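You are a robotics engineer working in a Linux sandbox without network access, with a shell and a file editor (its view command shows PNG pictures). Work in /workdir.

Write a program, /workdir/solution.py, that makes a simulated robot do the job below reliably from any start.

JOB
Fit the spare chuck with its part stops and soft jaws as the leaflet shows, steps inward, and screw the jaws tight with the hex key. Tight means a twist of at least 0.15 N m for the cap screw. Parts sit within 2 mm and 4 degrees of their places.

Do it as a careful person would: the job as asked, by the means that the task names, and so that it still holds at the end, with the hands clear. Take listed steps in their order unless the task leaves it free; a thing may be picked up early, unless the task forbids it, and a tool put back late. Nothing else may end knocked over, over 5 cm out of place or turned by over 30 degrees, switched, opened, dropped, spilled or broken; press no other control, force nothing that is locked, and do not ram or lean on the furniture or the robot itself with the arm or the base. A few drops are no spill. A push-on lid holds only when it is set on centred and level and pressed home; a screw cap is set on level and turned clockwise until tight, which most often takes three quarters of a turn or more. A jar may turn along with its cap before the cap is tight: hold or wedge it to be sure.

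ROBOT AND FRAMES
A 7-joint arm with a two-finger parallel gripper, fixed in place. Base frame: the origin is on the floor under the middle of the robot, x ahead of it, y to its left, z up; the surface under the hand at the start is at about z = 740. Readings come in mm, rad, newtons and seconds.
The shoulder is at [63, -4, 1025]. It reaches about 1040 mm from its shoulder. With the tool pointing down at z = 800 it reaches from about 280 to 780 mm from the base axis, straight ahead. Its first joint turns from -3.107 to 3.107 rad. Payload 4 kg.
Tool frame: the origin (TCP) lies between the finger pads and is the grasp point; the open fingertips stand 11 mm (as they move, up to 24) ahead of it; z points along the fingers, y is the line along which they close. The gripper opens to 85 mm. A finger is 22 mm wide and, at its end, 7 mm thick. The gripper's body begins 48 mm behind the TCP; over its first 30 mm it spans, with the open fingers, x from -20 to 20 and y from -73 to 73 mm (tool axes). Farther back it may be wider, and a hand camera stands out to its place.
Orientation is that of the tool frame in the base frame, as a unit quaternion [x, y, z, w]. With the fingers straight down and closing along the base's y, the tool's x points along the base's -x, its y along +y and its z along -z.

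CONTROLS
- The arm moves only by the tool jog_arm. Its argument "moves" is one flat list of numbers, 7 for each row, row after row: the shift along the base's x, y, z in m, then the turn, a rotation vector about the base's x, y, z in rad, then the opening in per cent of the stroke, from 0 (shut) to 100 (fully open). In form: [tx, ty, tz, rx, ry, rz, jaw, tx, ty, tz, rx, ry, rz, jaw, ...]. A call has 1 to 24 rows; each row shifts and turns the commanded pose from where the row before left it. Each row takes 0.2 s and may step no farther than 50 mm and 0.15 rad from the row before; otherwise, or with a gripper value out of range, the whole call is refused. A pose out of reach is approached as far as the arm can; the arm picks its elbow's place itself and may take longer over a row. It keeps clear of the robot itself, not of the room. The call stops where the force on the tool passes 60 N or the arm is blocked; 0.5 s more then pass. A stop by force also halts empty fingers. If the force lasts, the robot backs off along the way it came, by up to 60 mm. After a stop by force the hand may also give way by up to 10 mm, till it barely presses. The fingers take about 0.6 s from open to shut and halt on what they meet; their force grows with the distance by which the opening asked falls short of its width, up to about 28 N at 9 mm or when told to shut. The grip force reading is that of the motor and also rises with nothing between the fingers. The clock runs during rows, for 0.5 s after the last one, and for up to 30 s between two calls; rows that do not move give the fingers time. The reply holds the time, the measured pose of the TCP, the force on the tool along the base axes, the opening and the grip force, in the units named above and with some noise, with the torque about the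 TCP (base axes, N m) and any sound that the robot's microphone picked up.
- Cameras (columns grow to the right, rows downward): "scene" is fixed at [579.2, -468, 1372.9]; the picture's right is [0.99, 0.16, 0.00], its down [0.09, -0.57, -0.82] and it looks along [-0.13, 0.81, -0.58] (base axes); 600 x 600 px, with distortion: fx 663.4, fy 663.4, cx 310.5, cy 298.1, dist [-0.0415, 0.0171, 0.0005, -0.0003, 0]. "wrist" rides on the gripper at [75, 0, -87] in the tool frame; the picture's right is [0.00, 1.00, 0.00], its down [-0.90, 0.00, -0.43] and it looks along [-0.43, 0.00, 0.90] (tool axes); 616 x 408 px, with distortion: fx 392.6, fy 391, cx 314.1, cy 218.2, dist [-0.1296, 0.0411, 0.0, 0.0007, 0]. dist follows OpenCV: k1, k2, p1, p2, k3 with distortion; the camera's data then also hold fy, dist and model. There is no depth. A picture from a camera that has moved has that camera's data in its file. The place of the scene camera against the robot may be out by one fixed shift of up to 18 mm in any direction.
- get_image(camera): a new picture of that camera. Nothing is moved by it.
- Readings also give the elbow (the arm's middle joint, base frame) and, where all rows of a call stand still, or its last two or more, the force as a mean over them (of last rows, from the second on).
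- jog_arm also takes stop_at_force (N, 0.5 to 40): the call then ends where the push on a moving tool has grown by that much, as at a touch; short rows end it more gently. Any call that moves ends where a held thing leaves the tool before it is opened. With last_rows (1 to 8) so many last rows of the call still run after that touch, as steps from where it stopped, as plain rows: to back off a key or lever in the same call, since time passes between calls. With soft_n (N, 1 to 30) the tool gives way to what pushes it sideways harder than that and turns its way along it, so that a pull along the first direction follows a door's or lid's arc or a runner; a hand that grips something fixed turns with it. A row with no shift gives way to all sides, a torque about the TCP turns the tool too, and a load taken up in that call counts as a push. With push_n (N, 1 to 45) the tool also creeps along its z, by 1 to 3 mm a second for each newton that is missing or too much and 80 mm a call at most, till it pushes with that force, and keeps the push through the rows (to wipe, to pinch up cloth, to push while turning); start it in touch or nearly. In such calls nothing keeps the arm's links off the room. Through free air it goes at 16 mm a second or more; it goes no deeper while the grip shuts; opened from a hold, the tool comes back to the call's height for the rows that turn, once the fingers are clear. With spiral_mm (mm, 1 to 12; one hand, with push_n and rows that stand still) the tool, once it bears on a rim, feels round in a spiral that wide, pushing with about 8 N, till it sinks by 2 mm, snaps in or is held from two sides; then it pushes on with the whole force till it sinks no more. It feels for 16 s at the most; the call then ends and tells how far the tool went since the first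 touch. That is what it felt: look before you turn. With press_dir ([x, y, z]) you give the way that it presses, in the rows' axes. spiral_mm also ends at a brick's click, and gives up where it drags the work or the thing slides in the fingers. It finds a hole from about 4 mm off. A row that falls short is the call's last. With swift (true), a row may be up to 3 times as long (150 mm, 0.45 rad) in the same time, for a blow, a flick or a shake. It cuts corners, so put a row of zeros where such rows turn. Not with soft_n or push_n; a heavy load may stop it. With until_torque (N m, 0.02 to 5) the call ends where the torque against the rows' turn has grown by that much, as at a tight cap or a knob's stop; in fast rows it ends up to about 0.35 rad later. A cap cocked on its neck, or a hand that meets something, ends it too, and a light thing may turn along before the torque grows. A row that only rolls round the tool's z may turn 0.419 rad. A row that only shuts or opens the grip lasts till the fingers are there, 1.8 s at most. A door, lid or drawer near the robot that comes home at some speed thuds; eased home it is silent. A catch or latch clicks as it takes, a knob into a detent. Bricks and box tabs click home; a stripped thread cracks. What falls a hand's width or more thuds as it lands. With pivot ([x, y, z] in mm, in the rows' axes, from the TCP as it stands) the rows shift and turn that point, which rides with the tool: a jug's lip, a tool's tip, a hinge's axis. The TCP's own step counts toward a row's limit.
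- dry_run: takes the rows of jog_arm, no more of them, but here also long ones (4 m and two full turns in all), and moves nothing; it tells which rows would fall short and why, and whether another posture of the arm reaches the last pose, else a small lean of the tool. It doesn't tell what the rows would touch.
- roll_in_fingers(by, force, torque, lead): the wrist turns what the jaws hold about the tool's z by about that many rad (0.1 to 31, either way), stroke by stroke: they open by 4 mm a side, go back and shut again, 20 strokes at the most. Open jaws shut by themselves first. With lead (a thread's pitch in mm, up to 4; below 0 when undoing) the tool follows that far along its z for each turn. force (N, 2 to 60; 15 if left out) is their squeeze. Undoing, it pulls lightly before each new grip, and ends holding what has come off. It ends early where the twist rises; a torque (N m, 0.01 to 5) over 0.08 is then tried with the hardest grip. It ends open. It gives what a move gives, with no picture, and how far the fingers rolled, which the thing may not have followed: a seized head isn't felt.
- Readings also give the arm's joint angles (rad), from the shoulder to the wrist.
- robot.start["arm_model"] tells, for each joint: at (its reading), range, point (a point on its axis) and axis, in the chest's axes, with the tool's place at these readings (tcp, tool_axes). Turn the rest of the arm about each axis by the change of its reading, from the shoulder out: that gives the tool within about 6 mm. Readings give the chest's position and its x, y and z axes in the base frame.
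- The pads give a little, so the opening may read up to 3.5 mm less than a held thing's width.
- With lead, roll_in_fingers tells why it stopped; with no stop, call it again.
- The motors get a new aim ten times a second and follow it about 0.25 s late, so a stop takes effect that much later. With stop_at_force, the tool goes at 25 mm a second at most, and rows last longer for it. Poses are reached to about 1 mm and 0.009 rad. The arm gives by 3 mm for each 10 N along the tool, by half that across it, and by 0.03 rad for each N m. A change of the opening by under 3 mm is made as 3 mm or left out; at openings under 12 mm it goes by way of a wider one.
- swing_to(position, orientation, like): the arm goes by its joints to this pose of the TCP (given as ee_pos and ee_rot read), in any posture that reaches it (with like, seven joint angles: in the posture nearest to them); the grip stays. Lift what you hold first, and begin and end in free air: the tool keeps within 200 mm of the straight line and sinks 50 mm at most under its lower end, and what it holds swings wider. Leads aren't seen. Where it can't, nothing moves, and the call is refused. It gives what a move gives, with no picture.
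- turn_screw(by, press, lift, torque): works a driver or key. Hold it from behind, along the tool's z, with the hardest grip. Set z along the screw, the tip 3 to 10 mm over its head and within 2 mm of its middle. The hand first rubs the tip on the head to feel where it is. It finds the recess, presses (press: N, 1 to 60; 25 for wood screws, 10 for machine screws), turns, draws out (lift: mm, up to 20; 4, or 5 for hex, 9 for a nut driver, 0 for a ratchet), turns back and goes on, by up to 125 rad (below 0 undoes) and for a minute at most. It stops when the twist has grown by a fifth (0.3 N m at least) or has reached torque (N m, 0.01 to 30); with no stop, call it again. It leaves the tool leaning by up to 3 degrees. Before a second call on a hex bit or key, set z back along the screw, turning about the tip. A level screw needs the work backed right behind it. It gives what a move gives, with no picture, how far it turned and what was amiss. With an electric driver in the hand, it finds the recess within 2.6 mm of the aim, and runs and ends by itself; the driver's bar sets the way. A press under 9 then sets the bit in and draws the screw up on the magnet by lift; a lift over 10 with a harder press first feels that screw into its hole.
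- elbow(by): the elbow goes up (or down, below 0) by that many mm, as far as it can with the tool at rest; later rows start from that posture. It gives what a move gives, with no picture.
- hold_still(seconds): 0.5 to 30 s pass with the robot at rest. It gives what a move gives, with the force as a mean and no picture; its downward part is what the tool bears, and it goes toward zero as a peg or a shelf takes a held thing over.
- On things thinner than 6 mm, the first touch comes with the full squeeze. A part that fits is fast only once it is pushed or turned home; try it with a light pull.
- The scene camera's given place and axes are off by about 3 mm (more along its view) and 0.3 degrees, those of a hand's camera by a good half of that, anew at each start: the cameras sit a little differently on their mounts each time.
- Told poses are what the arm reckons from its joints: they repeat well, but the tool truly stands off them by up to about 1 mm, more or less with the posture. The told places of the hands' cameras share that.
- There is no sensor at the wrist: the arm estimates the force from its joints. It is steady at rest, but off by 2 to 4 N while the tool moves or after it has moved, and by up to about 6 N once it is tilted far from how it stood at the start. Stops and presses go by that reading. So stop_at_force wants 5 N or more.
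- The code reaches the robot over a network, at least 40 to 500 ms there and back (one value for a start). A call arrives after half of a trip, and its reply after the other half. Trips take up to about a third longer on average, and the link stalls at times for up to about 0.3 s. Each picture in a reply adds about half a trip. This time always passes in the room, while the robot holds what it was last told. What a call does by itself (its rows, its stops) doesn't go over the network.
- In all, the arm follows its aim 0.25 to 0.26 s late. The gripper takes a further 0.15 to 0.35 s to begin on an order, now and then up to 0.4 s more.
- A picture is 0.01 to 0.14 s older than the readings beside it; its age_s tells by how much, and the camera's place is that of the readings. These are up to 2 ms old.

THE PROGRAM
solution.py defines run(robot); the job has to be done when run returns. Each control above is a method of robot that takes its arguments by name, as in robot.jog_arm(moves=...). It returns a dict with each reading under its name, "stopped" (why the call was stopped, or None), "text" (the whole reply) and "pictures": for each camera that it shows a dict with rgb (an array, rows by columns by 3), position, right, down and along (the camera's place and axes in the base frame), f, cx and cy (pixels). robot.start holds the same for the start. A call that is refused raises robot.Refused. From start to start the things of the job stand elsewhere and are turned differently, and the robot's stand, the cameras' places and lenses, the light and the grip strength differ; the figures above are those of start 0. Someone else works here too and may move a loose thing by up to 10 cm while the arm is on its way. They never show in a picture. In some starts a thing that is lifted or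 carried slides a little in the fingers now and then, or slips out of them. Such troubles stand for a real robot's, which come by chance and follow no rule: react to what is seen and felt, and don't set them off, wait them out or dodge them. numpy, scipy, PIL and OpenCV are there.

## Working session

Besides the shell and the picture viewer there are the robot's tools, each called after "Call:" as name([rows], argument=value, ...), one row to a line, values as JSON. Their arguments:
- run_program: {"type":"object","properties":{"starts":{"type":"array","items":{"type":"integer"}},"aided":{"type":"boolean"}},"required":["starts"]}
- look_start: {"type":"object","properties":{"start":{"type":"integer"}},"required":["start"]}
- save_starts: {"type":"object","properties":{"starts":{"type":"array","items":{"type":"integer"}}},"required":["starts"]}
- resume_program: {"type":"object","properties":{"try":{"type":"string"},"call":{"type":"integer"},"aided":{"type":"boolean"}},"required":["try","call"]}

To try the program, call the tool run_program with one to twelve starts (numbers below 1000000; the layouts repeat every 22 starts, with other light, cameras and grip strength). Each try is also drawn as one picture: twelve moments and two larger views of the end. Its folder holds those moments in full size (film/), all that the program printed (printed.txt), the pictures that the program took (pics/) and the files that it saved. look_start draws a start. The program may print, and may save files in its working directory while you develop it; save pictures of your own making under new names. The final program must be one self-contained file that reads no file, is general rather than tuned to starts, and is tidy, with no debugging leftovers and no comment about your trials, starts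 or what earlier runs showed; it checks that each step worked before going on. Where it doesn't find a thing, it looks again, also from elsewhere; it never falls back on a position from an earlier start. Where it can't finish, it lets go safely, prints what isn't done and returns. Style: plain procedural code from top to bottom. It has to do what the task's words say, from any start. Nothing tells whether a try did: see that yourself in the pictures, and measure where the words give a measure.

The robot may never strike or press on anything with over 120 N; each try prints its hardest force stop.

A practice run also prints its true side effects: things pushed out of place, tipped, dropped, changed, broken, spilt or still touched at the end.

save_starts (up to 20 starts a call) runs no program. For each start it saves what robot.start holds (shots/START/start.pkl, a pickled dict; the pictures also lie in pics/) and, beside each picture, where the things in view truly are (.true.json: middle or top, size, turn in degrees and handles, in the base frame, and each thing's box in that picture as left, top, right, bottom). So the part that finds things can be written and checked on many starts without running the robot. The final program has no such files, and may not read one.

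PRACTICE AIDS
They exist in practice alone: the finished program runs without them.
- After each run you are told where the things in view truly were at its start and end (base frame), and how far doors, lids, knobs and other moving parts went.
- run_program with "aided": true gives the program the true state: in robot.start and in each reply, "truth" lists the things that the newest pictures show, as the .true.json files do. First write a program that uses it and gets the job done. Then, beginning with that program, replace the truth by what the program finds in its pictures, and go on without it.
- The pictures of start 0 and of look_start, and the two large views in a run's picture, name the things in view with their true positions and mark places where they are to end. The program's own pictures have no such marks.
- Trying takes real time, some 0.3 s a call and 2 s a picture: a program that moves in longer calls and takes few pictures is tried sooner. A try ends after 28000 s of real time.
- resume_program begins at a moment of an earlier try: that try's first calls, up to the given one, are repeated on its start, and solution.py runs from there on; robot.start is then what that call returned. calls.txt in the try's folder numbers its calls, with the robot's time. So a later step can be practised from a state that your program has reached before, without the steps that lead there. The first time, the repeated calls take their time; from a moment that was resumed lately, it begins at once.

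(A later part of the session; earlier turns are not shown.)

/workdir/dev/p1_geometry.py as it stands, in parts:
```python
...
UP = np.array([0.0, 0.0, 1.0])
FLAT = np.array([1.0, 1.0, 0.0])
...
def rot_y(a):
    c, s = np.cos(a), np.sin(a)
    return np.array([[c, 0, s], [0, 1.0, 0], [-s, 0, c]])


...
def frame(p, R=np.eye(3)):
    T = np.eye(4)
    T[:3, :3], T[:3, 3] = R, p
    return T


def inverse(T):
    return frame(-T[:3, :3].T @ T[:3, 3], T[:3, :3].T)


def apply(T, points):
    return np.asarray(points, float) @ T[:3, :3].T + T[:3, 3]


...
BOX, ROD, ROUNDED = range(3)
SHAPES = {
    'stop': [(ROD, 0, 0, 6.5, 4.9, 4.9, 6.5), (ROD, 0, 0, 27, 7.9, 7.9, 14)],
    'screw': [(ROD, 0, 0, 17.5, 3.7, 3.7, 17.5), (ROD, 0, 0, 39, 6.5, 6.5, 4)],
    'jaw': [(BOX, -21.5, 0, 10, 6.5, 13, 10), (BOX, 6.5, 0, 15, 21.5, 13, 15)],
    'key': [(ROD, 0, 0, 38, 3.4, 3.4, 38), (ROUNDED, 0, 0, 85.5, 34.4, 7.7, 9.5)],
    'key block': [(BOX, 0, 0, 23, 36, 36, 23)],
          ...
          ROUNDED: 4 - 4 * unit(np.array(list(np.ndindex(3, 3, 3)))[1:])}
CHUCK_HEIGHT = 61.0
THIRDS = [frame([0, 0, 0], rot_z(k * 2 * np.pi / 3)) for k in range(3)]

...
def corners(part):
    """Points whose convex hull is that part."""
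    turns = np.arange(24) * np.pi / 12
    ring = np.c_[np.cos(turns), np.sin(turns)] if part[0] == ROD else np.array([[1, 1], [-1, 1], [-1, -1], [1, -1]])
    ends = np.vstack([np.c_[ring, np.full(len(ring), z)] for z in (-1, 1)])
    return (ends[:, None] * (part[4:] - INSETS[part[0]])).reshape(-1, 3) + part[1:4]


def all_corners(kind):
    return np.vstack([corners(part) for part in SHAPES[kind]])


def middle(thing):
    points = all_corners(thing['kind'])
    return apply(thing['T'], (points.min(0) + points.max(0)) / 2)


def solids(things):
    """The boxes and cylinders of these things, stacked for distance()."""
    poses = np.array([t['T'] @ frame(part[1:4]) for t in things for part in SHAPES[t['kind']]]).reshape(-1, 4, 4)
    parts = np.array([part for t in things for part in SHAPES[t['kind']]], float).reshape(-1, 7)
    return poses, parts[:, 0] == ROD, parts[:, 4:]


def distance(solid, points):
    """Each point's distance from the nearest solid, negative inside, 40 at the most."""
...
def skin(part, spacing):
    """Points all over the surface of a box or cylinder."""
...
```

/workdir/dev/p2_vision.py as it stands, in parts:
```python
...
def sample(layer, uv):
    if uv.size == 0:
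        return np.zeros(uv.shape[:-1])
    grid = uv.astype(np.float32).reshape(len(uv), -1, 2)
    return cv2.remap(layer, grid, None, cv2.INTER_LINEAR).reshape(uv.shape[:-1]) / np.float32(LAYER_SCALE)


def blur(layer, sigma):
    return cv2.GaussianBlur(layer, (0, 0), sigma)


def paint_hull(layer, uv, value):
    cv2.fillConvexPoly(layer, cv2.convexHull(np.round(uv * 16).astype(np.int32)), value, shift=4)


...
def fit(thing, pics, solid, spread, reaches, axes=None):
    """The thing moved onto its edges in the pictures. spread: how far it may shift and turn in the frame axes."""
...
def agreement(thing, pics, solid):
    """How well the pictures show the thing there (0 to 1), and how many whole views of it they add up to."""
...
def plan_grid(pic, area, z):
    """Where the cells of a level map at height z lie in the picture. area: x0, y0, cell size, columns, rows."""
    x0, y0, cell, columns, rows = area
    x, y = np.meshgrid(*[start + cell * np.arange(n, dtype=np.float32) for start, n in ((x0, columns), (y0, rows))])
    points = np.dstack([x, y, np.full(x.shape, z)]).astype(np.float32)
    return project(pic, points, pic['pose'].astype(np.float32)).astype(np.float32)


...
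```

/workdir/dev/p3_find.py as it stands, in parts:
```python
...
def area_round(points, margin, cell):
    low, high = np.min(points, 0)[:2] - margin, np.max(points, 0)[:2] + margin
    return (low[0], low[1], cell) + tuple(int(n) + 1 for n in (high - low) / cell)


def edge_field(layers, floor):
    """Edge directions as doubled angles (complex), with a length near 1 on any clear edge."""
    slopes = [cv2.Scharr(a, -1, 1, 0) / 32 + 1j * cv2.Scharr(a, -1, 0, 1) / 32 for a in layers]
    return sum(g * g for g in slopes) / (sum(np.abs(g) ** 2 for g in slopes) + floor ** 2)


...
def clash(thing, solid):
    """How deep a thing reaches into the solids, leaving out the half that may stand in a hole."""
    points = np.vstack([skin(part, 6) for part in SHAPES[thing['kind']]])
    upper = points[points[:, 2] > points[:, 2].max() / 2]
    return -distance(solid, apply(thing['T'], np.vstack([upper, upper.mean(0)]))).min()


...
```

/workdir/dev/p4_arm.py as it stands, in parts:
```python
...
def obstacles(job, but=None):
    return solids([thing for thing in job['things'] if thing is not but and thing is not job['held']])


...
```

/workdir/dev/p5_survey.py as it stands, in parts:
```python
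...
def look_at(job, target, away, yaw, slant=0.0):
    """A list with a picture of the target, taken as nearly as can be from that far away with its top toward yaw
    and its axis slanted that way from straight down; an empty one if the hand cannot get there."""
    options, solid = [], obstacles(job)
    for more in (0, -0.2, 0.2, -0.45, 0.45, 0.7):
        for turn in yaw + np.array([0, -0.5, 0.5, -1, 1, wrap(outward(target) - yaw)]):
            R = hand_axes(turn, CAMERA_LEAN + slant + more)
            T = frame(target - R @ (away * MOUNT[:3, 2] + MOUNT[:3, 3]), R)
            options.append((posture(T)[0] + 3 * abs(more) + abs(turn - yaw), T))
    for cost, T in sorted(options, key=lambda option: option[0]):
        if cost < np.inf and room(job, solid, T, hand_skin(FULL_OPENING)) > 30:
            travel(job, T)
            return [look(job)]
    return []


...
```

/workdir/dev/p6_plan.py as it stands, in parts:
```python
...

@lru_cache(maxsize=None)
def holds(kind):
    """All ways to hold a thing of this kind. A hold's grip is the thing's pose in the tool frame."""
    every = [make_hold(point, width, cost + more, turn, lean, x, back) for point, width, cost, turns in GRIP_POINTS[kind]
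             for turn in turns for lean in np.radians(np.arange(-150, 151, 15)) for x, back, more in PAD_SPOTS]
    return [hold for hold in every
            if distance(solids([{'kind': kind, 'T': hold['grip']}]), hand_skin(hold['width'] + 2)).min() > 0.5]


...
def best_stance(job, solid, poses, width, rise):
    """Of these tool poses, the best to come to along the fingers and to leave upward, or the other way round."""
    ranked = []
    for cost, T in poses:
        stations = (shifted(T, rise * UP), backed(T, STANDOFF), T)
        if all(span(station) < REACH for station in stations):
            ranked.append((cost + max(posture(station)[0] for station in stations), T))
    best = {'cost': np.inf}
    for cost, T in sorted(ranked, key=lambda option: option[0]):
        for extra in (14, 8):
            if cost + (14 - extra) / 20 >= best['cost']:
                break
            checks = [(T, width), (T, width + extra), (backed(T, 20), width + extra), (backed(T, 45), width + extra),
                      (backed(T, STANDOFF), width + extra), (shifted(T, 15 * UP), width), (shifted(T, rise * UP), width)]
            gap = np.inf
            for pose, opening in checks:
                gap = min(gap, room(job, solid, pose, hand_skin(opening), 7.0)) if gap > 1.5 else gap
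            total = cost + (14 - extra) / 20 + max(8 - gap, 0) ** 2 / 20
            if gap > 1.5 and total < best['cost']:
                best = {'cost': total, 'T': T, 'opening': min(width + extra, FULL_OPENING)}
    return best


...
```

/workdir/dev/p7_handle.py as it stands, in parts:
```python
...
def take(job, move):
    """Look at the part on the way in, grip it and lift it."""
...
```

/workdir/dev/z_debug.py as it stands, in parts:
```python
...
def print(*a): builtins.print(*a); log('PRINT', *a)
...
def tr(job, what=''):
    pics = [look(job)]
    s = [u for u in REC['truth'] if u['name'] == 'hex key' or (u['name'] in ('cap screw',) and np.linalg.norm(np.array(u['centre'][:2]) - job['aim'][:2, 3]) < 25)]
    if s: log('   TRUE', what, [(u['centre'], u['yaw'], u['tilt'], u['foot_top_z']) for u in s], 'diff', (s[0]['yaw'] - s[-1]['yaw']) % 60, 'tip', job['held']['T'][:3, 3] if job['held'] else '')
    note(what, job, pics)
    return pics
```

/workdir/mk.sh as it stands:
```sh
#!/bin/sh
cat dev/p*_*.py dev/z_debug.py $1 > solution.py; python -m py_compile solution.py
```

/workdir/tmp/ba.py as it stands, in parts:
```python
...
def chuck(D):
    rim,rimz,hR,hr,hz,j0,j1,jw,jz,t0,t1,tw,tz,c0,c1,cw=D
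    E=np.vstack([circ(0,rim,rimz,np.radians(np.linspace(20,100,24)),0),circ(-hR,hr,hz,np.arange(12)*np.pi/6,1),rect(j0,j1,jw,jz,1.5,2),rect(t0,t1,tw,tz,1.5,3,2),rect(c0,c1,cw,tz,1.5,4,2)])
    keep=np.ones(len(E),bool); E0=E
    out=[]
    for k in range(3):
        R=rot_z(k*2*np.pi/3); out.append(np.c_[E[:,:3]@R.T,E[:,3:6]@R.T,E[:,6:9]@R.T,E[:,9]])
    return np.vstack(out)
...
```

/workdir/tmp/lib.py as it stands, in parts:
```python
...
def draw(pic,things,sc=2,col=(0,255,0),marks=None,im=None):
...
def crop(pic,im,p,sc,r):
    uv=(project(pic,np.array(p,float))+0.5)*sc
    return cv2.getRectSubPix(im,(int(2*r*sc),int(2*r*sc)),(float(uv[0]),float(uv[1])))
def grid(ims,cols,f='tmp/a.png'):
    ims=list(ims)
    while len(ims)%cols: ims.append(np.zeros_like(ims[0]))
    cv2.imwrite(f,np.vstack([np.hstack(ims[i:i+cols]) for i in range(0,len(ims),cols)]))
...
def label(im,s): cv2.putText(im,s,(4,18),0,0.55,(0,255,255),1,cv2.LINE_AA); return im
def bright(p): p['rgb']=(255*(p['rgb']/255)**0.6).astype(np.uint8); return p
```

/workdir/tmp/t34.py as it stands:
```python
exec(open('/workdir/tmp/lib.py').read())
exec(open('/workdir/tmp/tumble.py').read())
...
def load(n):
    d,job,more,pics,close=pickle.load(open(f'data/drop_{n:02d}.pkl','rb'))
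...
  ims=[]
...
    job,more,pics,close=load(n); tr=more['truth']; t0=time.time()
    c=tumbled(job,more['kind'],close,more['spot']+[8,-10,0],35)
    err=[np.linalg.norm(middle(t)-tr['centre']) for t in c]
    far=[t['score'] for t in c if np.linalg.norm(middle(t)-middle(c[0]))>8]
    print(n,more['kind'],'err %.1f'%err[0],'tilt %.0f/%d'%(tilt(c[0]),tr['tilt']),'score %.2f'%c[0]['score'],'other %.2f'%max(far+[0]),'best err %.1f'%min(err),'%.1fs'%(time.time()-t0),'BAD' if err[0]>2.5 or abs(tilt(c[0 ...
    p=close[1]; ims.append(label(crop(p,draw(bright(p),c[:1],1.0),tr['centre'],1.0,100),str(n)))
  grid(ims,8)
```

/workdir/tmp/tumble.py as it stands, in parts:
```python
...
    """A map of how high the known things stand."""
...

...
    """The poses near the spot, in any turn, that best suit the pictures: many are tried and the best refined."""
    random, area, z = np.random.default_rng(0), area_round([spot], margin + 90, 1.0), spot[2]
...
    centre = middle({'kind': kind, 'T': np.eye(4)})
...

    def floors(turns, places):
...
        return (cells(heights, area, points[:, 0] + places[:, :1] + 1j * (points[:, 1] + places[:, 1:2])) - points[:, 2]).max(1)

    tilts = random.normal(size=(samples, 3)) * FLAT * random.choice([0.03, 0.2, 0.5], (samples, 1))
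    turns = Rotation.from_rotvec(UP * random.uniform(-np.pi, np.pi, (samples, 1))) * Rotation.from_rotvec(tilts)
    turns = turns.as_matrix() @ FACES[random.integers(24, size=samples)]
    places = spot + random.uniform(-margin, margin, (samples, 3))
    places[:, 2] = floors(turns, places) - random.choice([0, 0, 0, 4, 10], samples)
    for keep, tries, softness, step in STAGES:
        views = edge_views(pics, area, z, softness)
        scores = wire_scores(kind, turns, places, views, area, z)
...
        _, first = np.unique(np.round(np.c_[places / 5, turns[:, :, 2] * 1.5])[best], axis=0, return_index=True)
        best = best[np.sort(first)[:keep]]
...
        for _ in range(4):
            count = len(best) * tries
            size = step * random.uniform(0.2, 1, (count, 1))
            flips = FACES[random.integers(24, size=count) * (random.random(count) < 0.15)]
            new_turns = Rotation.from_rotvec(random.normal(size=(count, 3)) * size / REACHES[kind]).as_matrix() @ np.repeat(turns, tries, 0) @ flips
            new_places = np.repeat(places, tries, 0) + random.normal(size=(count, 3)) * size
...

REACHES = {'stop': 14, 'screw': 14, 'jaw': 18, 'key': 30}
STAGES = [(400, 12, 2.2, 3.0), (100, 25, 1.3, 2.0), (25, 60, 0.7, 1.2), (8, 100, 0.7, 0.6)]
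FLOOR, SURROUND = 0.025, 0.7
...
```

View /workdir/tmp/a.png

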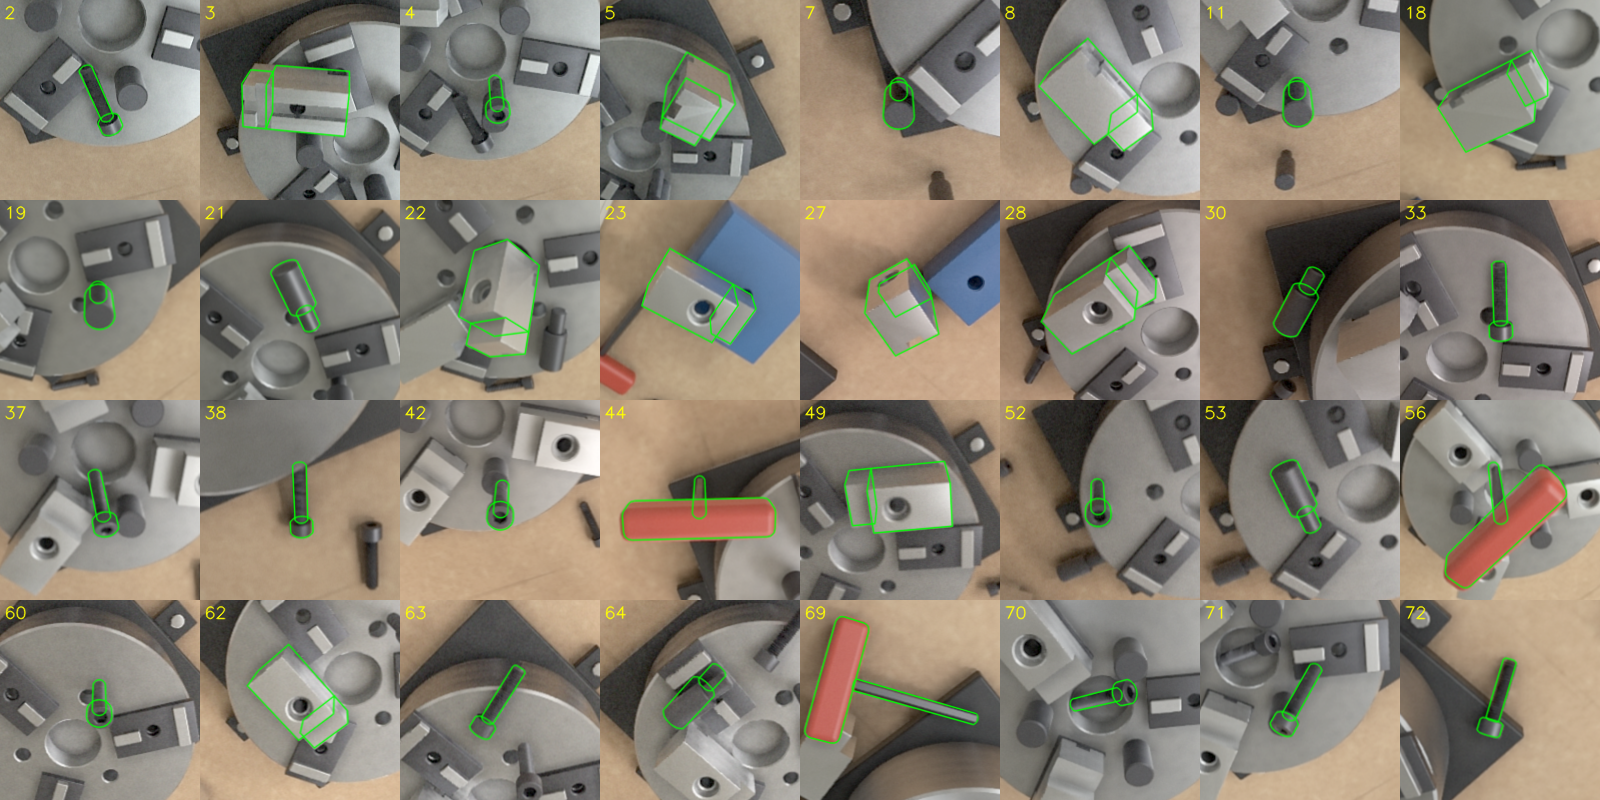

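```bash
cd /workdir; cat > tmp/t36.py <<'E'
exec(open('/workdir/tmp/t34.py').read().split("if __name__")[0])
GT=pickle.load(open('data/gt.pkl','rb'))
def load2(n):
    job,more,pics,close=load(n); job['things']=job['things']+GT[n][1]; return job,more,pics,close
def wrong(t,n,tr):
    e=np.linalg.norm(middle(t)-tr['centre'])
    return e, abs(tilt(t)-tr['tilt'])
if __name__=='__main__':
  for n in list(map(int,sys.argv[1:])) or HARD:
    job,more,pics,close=load2(n); tr=more['truth']; t0=time.time(); solid=obstacles(job)
    c=tumbled(job,more['kind'],close,np.array(tr['centre'])+[8,-10,0],35)
    out=[]
    for t in c[:5]:
        f=fit(t,close,solid,[1.5,1.5,1.5,.06,.06,.06],(5,3,3)); a=agreement(f,close,solid)
        out.append('%.2f a%.2f e%.1f>%.1f t%.0f'%(t['score'],a[0],wrong(t,n,tr)[0],*wrong(f,n,tr)))
    print(n,more['kind'],' | '.join(out))
E
OMP_NUM_THREADS=1 python tmp/t36.py
```

```text
2 screw 0.47 a0.85 e0.4>0.4 t0 | 0.44 a0.85 e2.5>0.4 t1 | 0.35 a0.79 e5.7>1.2 t7 | 0.34 a0.34 e9.2>7.5 t5 | 0.34 a0.64 e7.8>3.2 t14
3 jaw 0.51 a0.83 e2.1>1.6 t0 | 0.50 a0.83 e2.2>1.6 t0 | 0.48 a0.83 e3.0>1.6 t0 | 0.48 a0.83 e2.7>1.6 t0 | 0.43 a0.60 e3.5>3.5 t169
4 screw 0.45 a0.83 e33.4>33.4 t93 | 0.44 a0.83 e34.5>33.4 t93 | 0.36 a0.83 e2.6>1.2 t0 | 0.35 a0.83 e3.4>1.3 t1 | 0.32 a0.32 e40.1>41.1 t93
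5 jaw 0.52 a0.70 e1.2>0.8 t0 | 0.51 a0.70 e1.7>0.8 t0 | 0.51 a0.70 e0.5>0.8 t0 | 0.47 a0.70 e1.5>0.8 t0 | 0.32 a0.32 e5.1>4.6 t8
7 stop 0.46 a0.71 e3.2>1.3 t2 | 0.46 a0.76 e2.3>0.9 t0 | 0.45 a0.77 e1.2>0.9 t0 | 0.39 a0.56 e4.1>3.3 t10 | 0.36 a0.54 e5.9>4.5 t14
8 jaw 0.46 a0.85 e1.7>1.7 t1 | 0.45 a0.85 e1.3>1.7 t1 | 0.43 a0.85 e0.9>1.6 t0 | 0.41 a0.85 e2.0>1.6 t0 | 0.41 a0.85 e0.9>1.6 t0
11 stop 0.48 a0.82 e1.4>1.0 t0 | 0.47 a0.83 e1.3>1.0 t0 | 0.38 a0.82 e3.4>1.2 t1 | 0.33 a0.57 e4.8>4.2 t12 | 0.33 a0.44 e8.8>8.3 t28
18 jaw 0.48 a0.82 e1.7>1.9 t0 | 0.40 a0.82 e4.0>1.9 t0 | 0.39 a0.82 e4.0>1.9 t0 | 0.31 a0.48 e14.8>14.0 t16 | 0.31 a0.43 e3.9>3.9 t67
19 stop 0.49 a0.81 e1.5>0.9 t0 | 0.43 a0.81 e2.3>0.9 t0 | 0.39 a0.47 e47.0>46.7 t83 | 0.37 a0.50 e46.2>46.1 t86 | 0.36 a0.54 e6.7>6.1 t23
21 stop 0.34 a0.78 e1.7>1.3 t0 | 0.33 a0.79 e1.6>1.3 t0 | 0.32 a0.79 e1.5>1.2 t0 | 0.32 a0.67 e2.3>1.1 t8 | 0.31 a0.39 e5.9>5.1 t6
22 jaw 0.46 a0.27 e2.0>1.6 t0 | 0.28 a0.19 e49.3>49.3 t58 | 0.28 a0.18 e51.7>50.8 t103 | 0.27 a0.13 e53.9>52.9 t54 | 0.27 a0.13 e51.4>49.6 t104
23 jaw 0.55 a0.91 e1.4>1.8 t2 | 0.54 a0.91 e1.0>1.8 t2 | 0.53 a0.91 e1.2>1.8 t2 | 0.45 a0.75 e4.7>3.0 t176 | 0.40 a0.75 e4.9>3.2 t176
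27 jaw 0.52 a0.49 e1.2>1.2 t0 | 0.51 a0.49 e1.4>1.2 t0 | 0.50 a0.49 e1.0>1.1 t0 | 0.50 a0.49 e1.0>1.1 t1 | 0.49 a0.49 e1.3>1.1 t1
28 jaw 0.52 a0.84 e0.5>0.8 t1 | 0.52 a0.84 e1.6>0.9 t1 | 0.44 a0.71 e2.9>4.0 t170 | 0.40 a0.71 e1.3>0.7 t162 | 0.37 a0.84 e2.3>0.8 t1
30 stop 0.34 a0.64 e1.1>1.2 t0 | 0.28 a0.64 e2.0>1.2 t1 | 0.24 a0.24 e13.7>14.2 t6 | 0.24 a0.51 e22.1>23.0 t6 | 0.23 a0.43 e35.9>35.5 t15
33 screw 0.50 a0.93 e1.1>0.9 t1 | 0.49 a0.92 e0.8>0.9 t1 | 0.46 a0.93 e1.7>0.9 t1 | 0.40 a0.92 e2.1>0.9 t1 | 0.31 a0.63 e8.0>8.3 t10
37 screw 0.39 a0.70 e1.5>0.9 t0 | 0.36 a0.60 e8.8>7.3 t20 | 0.35 a0.61 e8.6>7.1 t20 | 0.34 a0.16 e63.9>63.1 t132 | 0.33 a0.59 e5.6>5.7 t9
38 screw 0.48 a0.68 e57.3>57.5 t20 | 0.45 a0.80 e1.0>0.5 t0 | 0.41 a0.80 e0.6>0.5 t2 | 0.41 a0.80 e3.4>0.7 t1 | 0.40 a0.80 e1.1>0.5 t2
42 screw 0.42 a0.65 e4.4>2.8 t10 | 0.41 a0.67 e2.9>2.7 t9 | 0.41 a0.83 e1.0>0.5 t0 | 0.39 a0.15 e41.9>42.1 t166 | 0.37 a0.02 e43.4>42.6 t163
44 key 0.41 a0.88 e3.5>0.4 t0 | 0.41 a0.87 e3.2>0.3 t0 | 0.35 a0.84 e6.0>0.7 t1 | 0.35 a0.88 e3.3>0.3 t0 | 0.34 a0.88 e4.4>0.3 t0
49 jaw 0.52 a0.93 e1.5>1.0 t1 | 0.45 a0.72 e3.4>4.0 t172 | 0.43 a0.72 e2.6>4.0 t172 | 0.43 a0.72 e4.5>4.0 t172 | 0.40 a0.66 e3.4>3.1 t19
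52 screw 0.47 a0.81 e1.1>0.8 t0 | 0.47 a0.81 e1.1>0.8 t0 | 0.40 a0.56 e4.7>4.7 t13 | 0.34 a0.56 e5.2>5.2 t17 | 0.31 a0.37 e53.6>53.3 t91
53 stop 0.38 a0.75 e1.6>0.7 t0 | 0.37 a0.75 e0.7>0.8 t0 | 0.30 a0.51 e2.8>2.7 t10 | 0.30 a0.51 e2.8>2.6 t11 | 0.28 a0.52 e6.1>4.6 t14
56 key 0.34 a0.95 e2.9>0.8 t0 | 0.33 a0.52 e11.3>9.4 t12 | 0.33 a0.95 e5.4>1.0 t0 | 0.32 a0.94 e6.5>1.1 t1 | 0.32 a0.95 e2.6>0.8 t0
60 screw 0.44 a0.87 e1.5>0.9 t0 | 0.43 a0.87 e0.7>0.9 t0 | 0.42 a0.88 e0.9>0.9 t0 | 0.38 a0.63 e5.8>5.5 t15 | 0.36 a0.54 e6.7>6.5 t17
62 jaw 0.47 a0.82 e1.9>1.5 t1 | 0.46 a0.82 e1.2>1.4 t1 | 0.41 a0.67 e4.2>4.6 t170 | 0.39 a0.67 e6.1>4.7 t170 | 0.37 a0.67 e5.5>4.7 t170
63 screw 0.45 a0.86 e2.0>1.5 t0 | 0.44 a0.85 e1.8>1.5 t0 | 0.33 a0.63 e4.9>2.7 t10 | 0.30 a0.43 e9.8>10.8 t16 | 0.28 a0.50 e2.5>1.6 t18
64 stop 0.37 a0.58 e23.6>24.0 t5 | 0.37 a0.59 e21.2>21.4 t3 | 0.37 a0.61 e23.8>24.1 t6 | 0.34 a0.55 e20.5>20.8 t2 | 0.31 a0.78 e1.5>1.3 t1
69 key 0.42 a0.84 e1.6>1.9 t0 | 0.41 a0.84 e3.3>1.9 t0 | 0.33 a0.63 e6.4>3.7 t4 | 0.31 a0.59 e10.7>8.0 t8 | 0.31 a0.27 e49.0>51.3 t70
70 screw 0.39 a0.59 e0.5>0.5 t0 | 0.34 a0.28 e51.8>52.0 t27 | 0.30 a0.27 e53.5>54.1 t98 | 0.30 a0.37 e44.0>43.6 t29 | 0.30 a0.35 e50.5>49.8 t89
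71 screw 0.39 a0.64 e1.1>1.3 t1 | 0.37 a0.47 e2.8>2.4 t7 | 0.33 a0.38 e33.4>34.3 t50 | 0.33 a0.39 e33.7>34.3 t50 | 0.32 a0.40 e48.7>48.0 t109
72 screw 0.47 a0.72 e1.6>1.1 t1 | 0.45 a0.73 e1.6>1.2 t1 | 0.44 a0.73 e0.9>1.1 t1 | 0.44 a0.73 e1.0>1.1 t1 | 0.30 a0.48 e2.9>1.7 t68
```

```bash
cd /workdir; python - <<'E'
s=open('tmp/tumble.py').read()
s=s.replace("def tumbled(job, kind, pics, spot, margin, samples=60000):","def tumbles(job, kind, pics, spot, margin):")
s=s.replace("    heights = relief(job, area)\n","    heights, samples = relief(job, area), int(DENSITY * margin ** 2) + 30000\n")
s=s.replace("np.c_[places / 5, turns[:, :, 2] * 1.5])[best], axis=0, return_index=True)","np.c_[places[best] / GRID, turns[best, :, 2]]), axis=0, return_index=True)")
s=s.replace("best = np.argsort(-scores)\n","best = np.argsort(-scores)[:5 * keep]\n")
s=s.replace("REACHES = {","""
def tumbled(job, kind, pics, spot, margin):
    solid, found = obstacles(job), []
    for thing in tumbles(job, kind, pics, spot, margin):
        seen = fit(thing, pics, solid, [1.5, 1.5, 1.5, 0.06, 0.06, 0.06], (5, 3, 3))
        score, views = agreement(seen, pics, solid)
        if clash(seen, solid) < 9:
            found.append(dict(seen, score=thing['score'] + 0.6 * score * min(views, 1), wire=thing['score'], agr=score))
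    return sorted(found, key=lambda thing: -thing['score'])

DENSITY, GRID = 30, 10
REACHES = {""")
s=s.replace("(25, 60, 0.7, 1.2), (8, 100, 0.7, 0.6)]","(30, 50, 0.7, 1.2), (14, 60, 0.7, 0.6)]")
open('tmp/tumble.py','w').write(s)
E
cat > tmp/t37.py <<'E'
exec(open('/workdir/tmp/t36.py').read().split("if __name__=='__main__':\n  for")[0])
part=int(sys.argv[1]); rng=np.random.default_rng(1)
for n in (list(map(int,sys.argv[2:])) or sorted(GT)[part::2]):
    job,more,pics,close=load2(n); tr=more['truth']; t0=time.time()
    off=np.abs(more['spot']-tr['centre'])[:2].max()
    if off>135: continue
    c=tumbled(job,more['kind'],pics,more['spot'],130)
    good=[k for k,t in enumerate(c) if wrong(t,n,tr)[0]<12]
    bad=[t for t in c if wrong(t,n,tr)[0]>20]
    f=lambda t:'%.2f(%.2f,%.2f)'%(t['score'],t['wire'],t['agr'])
    print(n,more['kind'],'H' if n in HARD else '',(good[0],f(c[good[0]]),'e%.1f t%.0f'%wrong(c[good[0]],n,tr)) if good else 'MISS','| false',f(bad[0]) if bad else '','%.1fs'%(time.time()-t0))
E
export OMP_NUM_THREADS=1; python tmp/t37.py 0 > tmp/o1.txt & python tmp/t37.py 1 > tmp/o2.txt; wait; sort -n tmp/o1.txt tmp/o2.txt | tr -d "'"
```

```text
1 screw  (0, 1.13(0.53,1.00), e2.1 t1) | false 0.74(0.37,0.63) 2.4s
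3 jaw H (0, 1.03(0.51,0.88), e1.9 t0) | false 0.36(0.26,0.16) 3.6s
5 jaw H (0, 0.92(0.49,0.72), e0.9 t1) | false 0.41(0.24,0.29) 3.2s
7 stop H (0, 1.04(0.54,0.84), e1.6 t2) | false 0.65(0.37,0.46) 2.7s
9 jaw  (0, 0.95(0.41,0.90), e2.3 t2) | false 0.52(0.28,0.40) 3.6s
11 stop H (0, 0.95(0.42,0.87), e0.8 t1) | false 0.78(0.29,0.81) 2.5s
13 stop  (0, 0.87(0.41,0.76), e1.3 t2) | false 0.58(0.29,0.48) 2.5s
15 screw  (0, 1.13(0.53,1.00), e1.2 t0) | false 0.80(0.39,0.68) 2.1s
17 stop  (0, 0.92(0.41,0.84), e1.5 t5) | false 0.79(0.39,0.67) 2.3s
19 stop H (0, 0.88(0.47,0.68), e1.3 t0) | false 0.65(0.34,0.50) 2.6s
21 stop H (0, 0.78(0.34,0.73), e2.3 t8) | false 0.69(0.31,0.63) 2.5s
23 jaw H (0, 1.07(0.51,0.94), e1.7 t2) | false 0.31(0.31,0.00) 3.4s
25 screw  (0, 1.13(0.55,0.97), e1.4 t1) | false 1.00(0.49,0.84) 2.1s
27 jaw H (0, 0.86(0.47,0.65), e1.8 t0) | false 0.40(0.32,0.15) 4.2s
29 stop  (0, 1.03(0.45,0.97), e0.9 t3) | false 0.52(0.34,0.31) 2.2s
31 jaw  (0, 1.11(0.53,0.96), e4.3 t172) | false  3.0s
33 screw H (0, 1.10(0.54,0.94), e0.9 t2) | false 0.66(0.34,0.52) 2.1s
35 screw  (3, 1.10(0.55,0.92), e1.0 t2) | false 1.14(0.55,1.00) 1.9s
37 screw H (0, 0.67(0.38,0.48), e2.1 t2) | false 0.57(0.34,0.39) 1.9s
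39 screw  (0, 0.96(0.47,0.81), e1.3 t4) | false 0.72(0.32,0.66) 1.9s
42 screw H (1, 0.91(0.47,0.73), e0.2 t0) | false 0.96(0.52,0.73) 2.1s
44 key H (0, 0.97(0.40,0.96), e0.5 t0) | false 0.44(0.25,0.31) 4.4s
46 jaw  (0, 1.09(0.52,0.96), e0.7 t2) | false 0.63(0.32,0.53) 3.1s
48 screw  (0, 1.10(0.51,0.99), e0.8 t2) | false 1.00(0.49,0.85) 1.9s
50 stop  (0, 0.75(0.38,0.62), e1.4 t5) | false 0.64(0.35,0.49) 2.2s
52 screw H (1, 1.09(0.51,0.96), e0.8 t1) | false 1.10(0.51,0.98) 1.9s
56 key H (0, 0.95(0.37,0.97), e1.3 t0) | false 0.38(0.22,0.27) 4.4s
58 screw  (1, 1.06(0.51,0.91), e1.4 t1) | false 1.08(0.50,0.96) 1.9s
60 screw H (0, 1.05(0.51,0.90), e1.0 t0) | false 0.69(0.37,0.53) 2.0s
62 jaw H (0, 1.03(0.53,0.83), e1.4 t0) | false 0.67(0.30,0.63) 3.8s
64 stop H (0, 0.79(0.35,0.73), e1.3 t1) | false 0.73(0.36,0.63) 2.2s
66 screw  (0, 1.06(0.51,0.91), e0.9 t0) | false 0.67(0.34,0.55) 1.9s
68 jaw  (0, 0.93(0.40,0.88), e2.0 t1) | false 0.37(0.25,0.20) 3.6s
70 screw H MISS | false 0.75(0.29,0.77) 2.0s
72 screw H (0, 0.89(0.45,0.73), e3.9 t2) | false 0.73(0.40,0.55) 2.1sbash: 11063 Killed                     python tmp/t37.py 1 > tmp/o2.txt
```

```bash
cd /workdir; cp -r dev tmp/dev_old2; git mv 2>/dev/null; cat > dev/p3b_tumble.py <<'E'


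# ---------------------------------------------------------------- finding a thing that has tumbled

# The 24 ways to turn a box onto a face, and the rounds of the search: poses kept, tries for each, blur, step.
FACES = np.array(sorted(Rotation.create_group('O').as_matrix(), key=np.trace, reverse=True))
ROUNDS = [(400, 12, 2.2, 3.0), (100, 25, 1.3, 2.0), (30, 50, 0.7, 1.2), (14, 60, 0.7, 0.6)]


@lru_cache(maxsize=None)
def wire_model(kind):
    """Rows along a kind's edges, about its middle: a point, the stretch of edge that it stands for,
    the normals of the two faces there, and for a rod's sides the offset across the line of sight."""
    rows = []
    for part, other in zip(SHAPES[kind], SHAPES[kind][::-1]):
        centre, half, own = np.array(part[1:4]), np.array(part[4:]), []
        for along, a, b in [np.roll(np.eye(3), k, 0) for k in ([1] if part[0] == ROD else range(3))]:
            count = int(half @ along / 4.5) + 1
            stretch = 2 * along * half / count
            for p in centre + stretch * (np.arange(count)[:, None] - (count - 1) / 2):
                if part[0] == ROD:
                    own += [np.r_[p, stretch, a, -a, s * half[0]] for s in (1, -1)]
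                else:
                    own += [np.r_[p + half * (s * a + t * b), stretch, s * a, t * b, 0] for s in (1, -1) for t in (1, -1)]
        if part[0] == ROD:
            own += [np.r_[centre + half * (out + s * UP), np.cross(UP, out) * half * np.pi / 3, out, s * UP, 0]
                    for s in (1, -1) for out in map(heading, np.arange(6) * np.pi / 3)]
        rows += [row for row in own if max(np.abs(row[:3] - other[1:4]) - other[4:]) > 0.1]
    return (np.array(rows) - np.r_[centre_of(kind), np.zeros(10)]).astype(np.float32)


def relief(job, area):
    """A map of how high the known things stand, with the recess in the middle of the chuck."""
    x0, y0, cell, columns, rows = area
    heights = np.full((rows, columns), job['top'], np.float32)
    hulls = [apply(thing['T'], corners(part)) for thing in job['things'] for part in SHAPES[thing['kind']]
             if thing['kind'] not in ('leaflet', 'wall')]
    for points in sorted(hulls, key=lambda points: points[:, 2].max()) + [apply(job['chuck']['T'], corners(RECESS))]:
        paint_hull(heights, (points[:, :2] - (x0, y0)) / cell, points[:, 2].max())
    return cv2.erode(heights, np.ones((3, 3)))


def cells(layer, area, spots):
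    """A map's values at these spots, which are given as x + iy."""
    x0, y0, cell, columns, rows = area
    i = np.clip((spots.real - x0) / cell + 0.5, 0, columns - 1).astype(np.int32)
    return layer.take(i + columns * np.clip((spots.imag - y0) / cell + 0.5, 0, rows - 1).astype(np.int32))


def hovering(kind, turns, places, heights, area):
    """How far a thing stays above the relief, for many poses of its middle at once."""
    hull = np.vstack([skin(part, 14) for part in SHAPES[kind]]) - centre_of(kind)
    points = turns.astype(np.float32) @ hull.T.astype(np.float32) + places[:, :, None].astype(np.float32)
    return (points[:, 2] - cells(heights, area, points[:, 0] + 1j * points[:, 1])).min(1)


def edge_views(pics, area, z, softness):
    """For each picture: the camera's place, and its blurred edge directions on a level map at height z."""
    views = []
    for pic in pics:
        uv = plan_grid(pic, area, z)
        field = edge_field([sample(pic['shade'], uv), 0.7 * sample(pic['warm'], uv)], 0.025)
        field *= sample(pic['open'], uv) > 0.99
        real, imag = (blur(a, softness) - 0.7 * blur(a, 2.5 * softness + 1) for a in (field.real, field.imag))
        views.append({'eye': pic['pose'][:3, 3].astype(np.float32), 'area': area, 'z': np.float32(z),
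                      'field': ((real + 1j * imag) * np.hypot(1, softness / 1.3)).astype(np.complex64)})
    return views


def wire_scores(kind, turns, places, views):
    """How well a thing's edges agree with the views, for many poses of its middle at once."""
    model, R, total = wire_model(kind).T, turns.astype(np.float32), 0
    for view in views:
        eye = view['eye']
        ray = places.astype(np.float32) - eye
        slope, drop = ((ray[:, 0] + 1j * ray[:, 1]) / ray[:, 2])[:, None], view['z'] - eye[2]
        onto_map = (R[:, 0] + 1j * R[:, 1] - slope * R[:, 2]) * (drop / ray[:, 2:])
        back = -np.einsum('nij,ni->nj', R, ray)
        side = (onto_map[:, 0] * back[:, 1] - onto_map[:, 1] * back[:, 0]) / (np.hypot(back[:, 0], back[:, 1]) + 1e-3)
        offset = (onto_map @ model[:3] + side[:, None] * model[12]) * (1 / (1 + R[:, 2] / ray[:, 2:] @ model[:3]))
        found = cells(view['field'], view['area'], np.complex64(eye[0] + 1j * eye[1]) + slope * drop + offset)
        stretch = onto_map @ model[3:6]
        length, shown = np.abs(stretch) + 1e-3, np.maximum(back @ model[6:9], back @ model[9:12]) >= 0
        total -= (shown * (found * (stretch * stretch).conj()).real / length).sum(1) / (shown * length).sum(1)
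    return total / len(views)


def tumbles(job, kind, pics, spot, margin):
    """Poses near the spot, in any turn, that suit the pictures: many are tried, and the best of them refined."""
    random, area, count = job['random'], area_round([spot], margin + 70, 1.0), 2000
    heights, views = relief(job, area), edge_views(pics, area, spot[2], ROUNDS[0][2])
    batches = []
    for _ in range(int(margin ** 2 / 70) + 20):
        tilts = random.normal(size=(count, 3)) * FLAT * random.choice([0.03, 0.2, 0.5], (count, 1))
        turns = Rotation.from_rotvec(UP * random.uniform(-np.pi, np.pi, (count, 1))) * Rotation.from_rotvec(tilts)
        turns = turns.as_matrix() @ FACES[random.integers(24, size=count)]
        places = spot + random.uniform(-margin, margin, (count, 3))
        places[:, 2] -= hovering(kind, turns, places, heights, area) + random.choice([0, 0, 0, 4], count)
        scores = wire_scores(kind, turns, places, views)
        best = np.argsort(-scores)[:100]
        batches.append((turns[best], places[best], scores[best]))
    turns, places, scores = map(np.concatenate, zip(*batches))
    for keep, tries, softness, step in ROUNDS:
        best = np.argsort(-scores)
        first = np.unique(np.round(np.c_[places / 10, turns[:, :, 2]][best]), axis=0, return_index=True)[1]
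        best, views = best[np.sort(first)[:keep]], edge_views(pics, area, spot[2], softness)
        turns, places, count = turns[best], places[best], len(best) * tries
        for _ in range(4):
            changed = np.arange(count) % tries > 0
            moves = random.normal(size=(count, 6)) * random.uniform(0.2, 1, (count, 1)) * step * changed[:, None]
            flips = FACES[random.integers(24, size=count) * (random.random(count) < 0.15) * changed]
            turns = Rotation.from_rotvec(moves[:, 3:] / 17).as_matrix() @ np.repeat(turns, tries, 0) @ flips
            places = np.repeat(places, tries, 0) + moves[:, :3]
            scores = wire_scores(kind, turns, places, views)
            scores -= 0.03 * np.maximum(np.abs(hovering(kind, turns, places, heights, area) + 2) - 5, 0)
            best = scores.reshape(-1, tries).argmax(1) + np.arange(0, count, tries)
            turns, places, scores = turns[best], places[best], scores[best]
    return [{'kind': kind, 'T': frame(p, R) @ frame(-centre_of(kind))} for p, R in zip(places, turns)]


def flipped(thing):
    """The thing turned end for end and, a jaw, rolled onto its other sides."""
    about = frame(centre_of(thing['kind']))
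    turns = [R for R in FACES if abs(R[0, 0]) > 0.5] if thing['kind'] == 'jaw' else [np.eye(3), rot_y(np.pi)]
    return [dict(thing, T=thing['T'] @ about @ frame(0, R) @ inverse(about)) for R in turns]


def ranked(job, things, pics):
    """These guesses fitted to the pictures and scored, the best first. A thing that is truly there scores near 1."""
    solid, found = obstacles(job), []
    for thing in things:
        thing = fit(thing, pics, solid, [1.5, 1.5, 1.5, 0.06, 0.06, 0.06], (5, 3, 3))
        (score, views), spot = agreement(thing, pics, solid), middle(thing)
        wires = wire_scores(thing['kind'], thing['T'][None, :3, :3], spot[None],
                            edge_views(pics, area_round([spot], 75, 1.0), spot[2], 0.7))[0]
        if clash(thing, solids([other for other in job['things'] if other is not job['chuck']])) < 3:
            found.append(dict(thing, score=wires + 0.6 * score * min(views, 1)))
    return sorted(found, key=lambda thing: -thing['score'])
E
sed -i 's/dev\/p\*_\*.py/dev\/p[0-9]*.py/' mk.sh; mv dev/p3b_tumble.py dev/p3_tumble.py; sed -i 's/dev\/p\[0-9\]\*.py/dev\/p*_*.py/' mk.sh; cat mk.sh; ls dev/p*_*.py
python - <<'E'
s=open('dev/p1_geometry.py').read()
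s=s.replace('''def middle(thing):
    points = all_corners(thing['kind'])
    return apply(thing['T'], (points.min(0) + points.max(0)) / 2)
''','''@lru_cache(maxsize=None)
def centre_of(kind):
    return (all_corners(kind).min(0) + all_corners(kind).max(0)) / 2


def middle(thing):
    return apply(thing['T'], centre_of(thing['kind']))
''')
s=s.replace("CHUCK_HEIGHT = 61.0\n","CHUCK_HEIGHT, RECESS = 61.0, (ROD, 0, 0, -18, 18.5, 18.5, 2)\n")
open('dev/p1_geometry.py','w').write(s)
s=open('dev/p6_plan.py').read()
s=s.replace("    ranked = []\n","    options = []\n").replace("ranked.append","options.append").replace("sorted(ranked,","sorted(options,")
open('dev/p6_plan.py','w').write(s)
E
cat > tmp/t38.py <<'E'
exec(open('/workdir/tmp/lib.py').read())
exec(os.environ.get('SET',''))
HARD=[2,3,4,5,7,8,11,18,19,21,22,23,27,28,30,33,37,38,42,44,49,52,53,56,60,62,63,64,69,70,71,72]
GT=pickle.load(open('data/gt.pkl','rb'))
def tilt(t): return np.degrees(np.arccos(np.clip(t['T'][2,2],-1,1)))
def load2(n):
    d,job,more,pics,close=pickle.load(open(f'data/drop_{n:02d}.pkl','rb'))
    job['things']=job['things']+GT[n][1]; job['random']=np.random.default_rng(0); return job,more,pics,close
def wrong(t,tr): return np.linalg.norm(middle(t)-tr['centre']), abs(tilt(t)-tr['tilt'])
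if __name__=='__main__':
  part=int(sys.argv[1]); new={}
  for n in (list(map(int,sys.argv[2:])) or sorted(GT)[part::2]):
    job,more,pics,close=load2(n); tr=more['truth']; t0=time.time(); kind=more['kind']
    s=f"{n} {kind} {'H' if n in HARD else ''}"
    if np.abs(more['spot']-tr['centre'])[:2].max()<145:
        c=ranked(job,tumbles(job,kind,pics,more['spot'],150),pics)
        good=[k for k,t in enumerate(c) if wrong(t,tr)[0]<12]; bad=[t for t in c if wrong(t,tr)[0]>20]
        s+=' far '+(f"#{good[0]} {c[good[0]]['score']:.2f}" if good else 'MISS')+' false %.2f'%max([t['score'] for t in bad]+[0])+' %.0fs'%(time.time()-t0)
    c=ranked(job,tumbles(job,kind,close,np.array(tr['centre'])+[6,-5,0],20),close)
    c=ranked(job,flipped(c[0]),close)
    e,t=wrong(c[0],tr); new[n]=c[0]
    print(s,'| close %.2f e%.1f t%.0f'%(c[0]['score'],e,t),'next %.2f'%(c[1]['score'] if len(c)>1 else 0),'BAD' if e>3 or t>6 else '')
  pickle.dump(new,open(f'data/gt_new{part}.pkl','wb'))
E
export OMP_NUM_THREADS=1; python tmp/t38.py 0 > tmp/o1.txt & python tmp/t38.py 1 > tmp/o2.txt; wait; sort -n tmp/o1.txt tmp/o2.txt | tr -d "'"
```

```text
#!/bin/sh
cat dev/p*_*.py dev/z_debug.py $1 > solution.py; python -m py_compile solution.py
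dev/p0_head.py
dev/p1_geometry.py
dev/p2_vision.py
dev/p3_find.py
dev/p3_tumble.py
dev/p4_arm.py
dev/p5_survey.py
dev/p6_plan.py
dev/p7_handle.py
dev/p8_screw.py
dev/p9_job.py
1 screw  far #0 1.12 false 0.63 2s | close 1.13 e1.3 t1 next 0.59 
2 screw H far #0 1.10 false 0.58 2s | close 0.96 e0.4 t0 next 0.59 
3 jaw H far #0 1.06 false 0.30 3s | close 0.99 e1.6 t0 next 0.97 
4 screw H far #1 0.83 false 0.93 2s | close 0.80 e1.1 t0 next 0.00 
5 jaw H far #0 0.92 false 0.37 3s | close 0.92 e0.8 t0 next 0.66 
6 jaw  far #0 1.04 false 0.24 3s | close 1.05 e1.4 t1 next 0.89 
7 stop H far #0 1.04 false 0.60 2s | close 0.86 e0.9 t0 next 0.51 
8 jaw H far #0 1.03 false 0.33 3s | close 0.95 e1.7 t1 next 0.77 
9 jaw  far #0 0.92 false 0.39 3s | close 0.92 e2.1 t1 next 0.74 
10 key  far #0 0.93 false 0.64 4s | close 0.92 e1.0 t0 next 0.23 
11 stop H far #0 0.98 false 0.52 2s | close 0.94 e1.0 t0 next 0.52 
12 screw  far #1 1.03 false 1.12 2s | close 0.97 e0.9 t0 next 0.55 
13 stop  far #0 0.80 false 0.50 2s | close 0.96 e0.9 t1 next 0.56 
14 screw  far #0 1.14 false 0.72 2s | close 1.11 e1.6 t0 next 0.67 
15 screw  far #0 1.11 false 0.62 2s | close 1.10 e0.6 t1 next 0.68 
16 jaw  far #0 1.04 false 0.22 3s | close 1.00 e1.3 t1 next 0.76 
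17 stop  far #0 0.82 false 0.61 2s | close 0.88 e1.7 t0 next 0.49 
18 jaw H far #0 0.95 false 0.43 3s | close 0.96 e1.9 t0 next 0.77 
19 stop H far #0 0.85 false 0.52 2s | close 0.87 e0.9 t1 next 0.51 
20 key  | close 0.94 e1.3 t1 next 0.19 
21 stop H far #0 0.75 false 0.51 2s | close 0.76 e1.3 t0 next 0.46 
22 jaw H far MISS false 0.29 3s | close 0.52 e1.6 t48 next 0.30 BAD
23 jaw H far #0 1.09 false 0.00 3s | close 1.09 e1.8 t2 next 0.90 
24 screw  far #1 1.01 false 1.11 2s | close 0.89 e1.4 t0 next 0.60 
25 screw  far #0 1.11 false 0.88 2s | close 1.08 e1.5 t1 next 0.59 
26 screw  far #0 1.05 false 0.92 2s | close 1.09 e1.8 t0 next 0.62 
27 jaw H far #0 0.90 false 0.40 3s | close 0.84 e1.4 t0 next 0.79 
28 jaw H far #0 1.02 false 0.00 3s | close 1.01 e0.8 t1 next 0.80 
29 stop  far #0 1.00 false 0.45 2s | close 1.00 e0.5 t0 next 0.47 
30 stop H far #0 0.67 false 0.44 3s | close 0.70 e1.2 t1 next 0.36 
31 jaw  far #0 1.10 false 0.00 3s | close 1.09 e0.4 t1 next 0.88 
32 key  far #0 0.90 false 0.67 4s | close 0.83 e0.4 t0 next 0.16 
33 screw H far #0 1.06 false 1.03 2s | close 1.03 e0.9 t1 next 0.64 
34 stop  far #0 1.09 false 0.72 3s | close 1.02 e0.5 t0 next 0.54 
35 screw  far #0 1.08 false 0.84 2s | close 1.00 e0.7 t1 next 0.62 
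36 screw  far #0 1.11 false 1.04 2s | close 1.09 e0.8 t1 next 0.73 
37 screw H far #1 0.55 false 0.89 2s | close 0.80 e0.9 t0 next 0.43 
38 screw H far #1 0.91 false 1.01 2s | close 0.90 e0.5 t2 next 0.61 
39 screw  far #0 0.92 false 0.30 2s | close 0.88 e1.7 t0 next 0.51 
41 screw  far #1 1.08 false 1.10 2s | close 1.07 e0.5 t1 next 0.65 
42 screw H far #1 0.90 false 1.04 2s | close 0.79 e2.4 t8 next 0.56 BAD
43 screw  far #0 1.13 false 0.49 2s | close 1.07 e0.6 t1 next 0.66 
44 key H far #0 0.88 false 0.54 4s | close 0.84 e0.3 t0 next 0.14 
45 jaw  far #0 1.07 false 0.00 3s | close 1.04 e0.6 t1 next 0.79 
46 jaw  far #0 1.08 false 0.38 3s | close 1.03 e0.9 t1 next 1.02 
47 stop  far #0 0.80 false 0.33 2s | close 0.85 e0.8 t0 next 0.52 
48 screw  far #0 1.10 false 1.08 2s | close 1.05 e0.5 t1 next 0.65 
49 jaw H far #0 1.08 false 0.28 3s | close 1.04 e1.0 t1 next 0.81 
50 stop  far #0 0.71 false 0.44 2s | close 0.75 e0.9 t1 next 0.40 
51 screw  far #0 1.03 false 0.75 2s | close 0.98 e0.8 t1 next 0.62 
52 screw H far #0 1.11 false 0.83 2s | close 0.93 e0.8 t0 next 0.55 
53 stop H far #0 0.68 false 0.52 2s | close 0.78 e0.7 t0 next 0.50 
54 key  | close 0.90 e1.1 t0 next 0.14 
55 screw  far #0 1.02 false 0.47 2s | close 0.96 e1.0 t1 next 0.59 
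56 key H far #0 0.96 false 0.38 4s | close 0.85 e0.8 t0 next 0.12 
57 screw  far #1 1.08 false 1.08 2s | close 1.03 e0.7 t1 next 0.60 
58 screw  far #0 0.99 false 0.99 2s | close 0.93 e0.9 t0 next 0.58 
59 jaw  far MISS false 0.39 3s | close 0.53 e6.9 t1 next 0.48 BAD
60 screw H far #0 1.06 false 0.99 2s | close 0.93 e0.9 t0 next 0.56 
61 stop  | close 0.74 e1.5 t1 next 0.46 
62 jaw H far #0 1.04 false 0.59 3s | close 0.95 e1.4 t1 next 0.79 
63 screw H far #0 0.96 false 0.72 2s | close 0.93 e1.5 t0 next 0.48 
64 stop H far #0 0.71 false 0.51 3s | close 0.75 e1.4 t2 next 0.34 
65 stop  | close 1.01 e1.5 t0 next 0.48 
66 screw  far #0 1.06 false 0.75 3s | close 0.92 e0.8 t0 next 0.62 
67 key  far MISS false 0.23 4s | close 0.24 e45.0 t164 next 0.08 BAD
68 jaw  far #0 0.92 false 0.25 4s | close 0.94 e1.7 t0 next 0.73 
69 key H far #0 0.93 false 0.50 4s | close 0.89 e1.9 t0 next 0.24 
70 screw H far #0 0.71 false 0.53 3s | close 0.73 e0.7 t1 next 0.41 
71 screw H far #0 0.63 false 0.54 3s | close 0.76 e1.3 t1 next 0.47 
72 screw H far #0 0.81 false 0.67 2s | close 0.83 e1.1 t1 next 0.58 
```

```bash
cd /workdir; python - <<'E'
s=open('dev/p3_find.py').read()
s=s.replace('''    return -distance(solid, apply(thing['T'], np.vstack([upper, upper.mean(0)]))).min()
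''','''    core = [upper.mean(0), SHAPES[thing['kind']][-1][1:4]]
    return max(-distance(solid, apply(thing['T'], upper)).min(), 3.5 - distance(solid, apply(thing['T'], core)).min())
''')
open('dev/p3_find.py','w').write(s)
import pickle
g=pickle.load(open('data/gt.pkl','rb')); new={**pickle.load(open('data/gt_new0.pkl','rb')),**pickle.load(open('data/gt_new1.pkl','rb'))}
for n,(c,b) in g.items():
    if n not in (22,59,67,42): c['T']=new[n]['T']
pickle.dump(g,open('data/gt.pkl','wb'))
E
cat > tmp/t39.py <<'E'
__name__='x'; exec(open('/workdir/tmp/t38.py').read())
ims=[]
for n in (22,59):
    job,more,pics,close=load2(n); tr=more['truth']
    c=tumbles(job,more['kind'],close,np.array(tr['centre'])+[6,-5,0],20)
    print([(round(wrong(t,tr)[0]),round(wrong(t,tr)[1]),round(clash(t,solids([o for o in job['things'] if o is not job['chuck']])),1)) for t in c])
    for p in close: ims.append(label(crop(p,draw(bright(p),c[:1]+[t for t in job['things'] if t['kind']=='leaflet'],1.5),tr['centre'],1.5,100),str(n)))
grid(ims,5)
E
python tmp/t39.py
```

```text
[(3, 3, np.float64(3.1)), (5, 52, np.float64(-1.6)), (35, 26, np.float64(2.3)), (7, 10, np.float64(-8.7)), (33, 36, np.float64(-0.2)), (4, 20, np.float64(1.7)), (7, 13, np.float64(-3.5)), (14, 62, np.float64(-0.3)), (5, 62, np.float64(-1.6)), (41, 22, np.float64(2.4)), (23, 32, np.float64(0.6)), (15, 25, np.float64(-3.2)), (16, 54, np.float64(1.9)), (25, 56, np.float64(-0.4))]
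[(6, 2, np.float64(-6.0)), (2, 84, np.float64(0.5)), (4, 0, np.float64(1.3)), (18, 1, np.float64(4.5)), (19, 0, np.float64(-0.6)), (5, 73, np.float64(-1.1)), (16, 0, np.float64(-10.9)), (14, 43, np.float64(-16.2)), (7, 74, np.float64(-2.0)), (17, 0, np.float64(-21.5)), (5, 8, np.float64(-3.5)), (22, 48, np.float64(-14.4)), (11, 69, np.float64(-4.1)), (30, 90, np.float64(3.0))]
```

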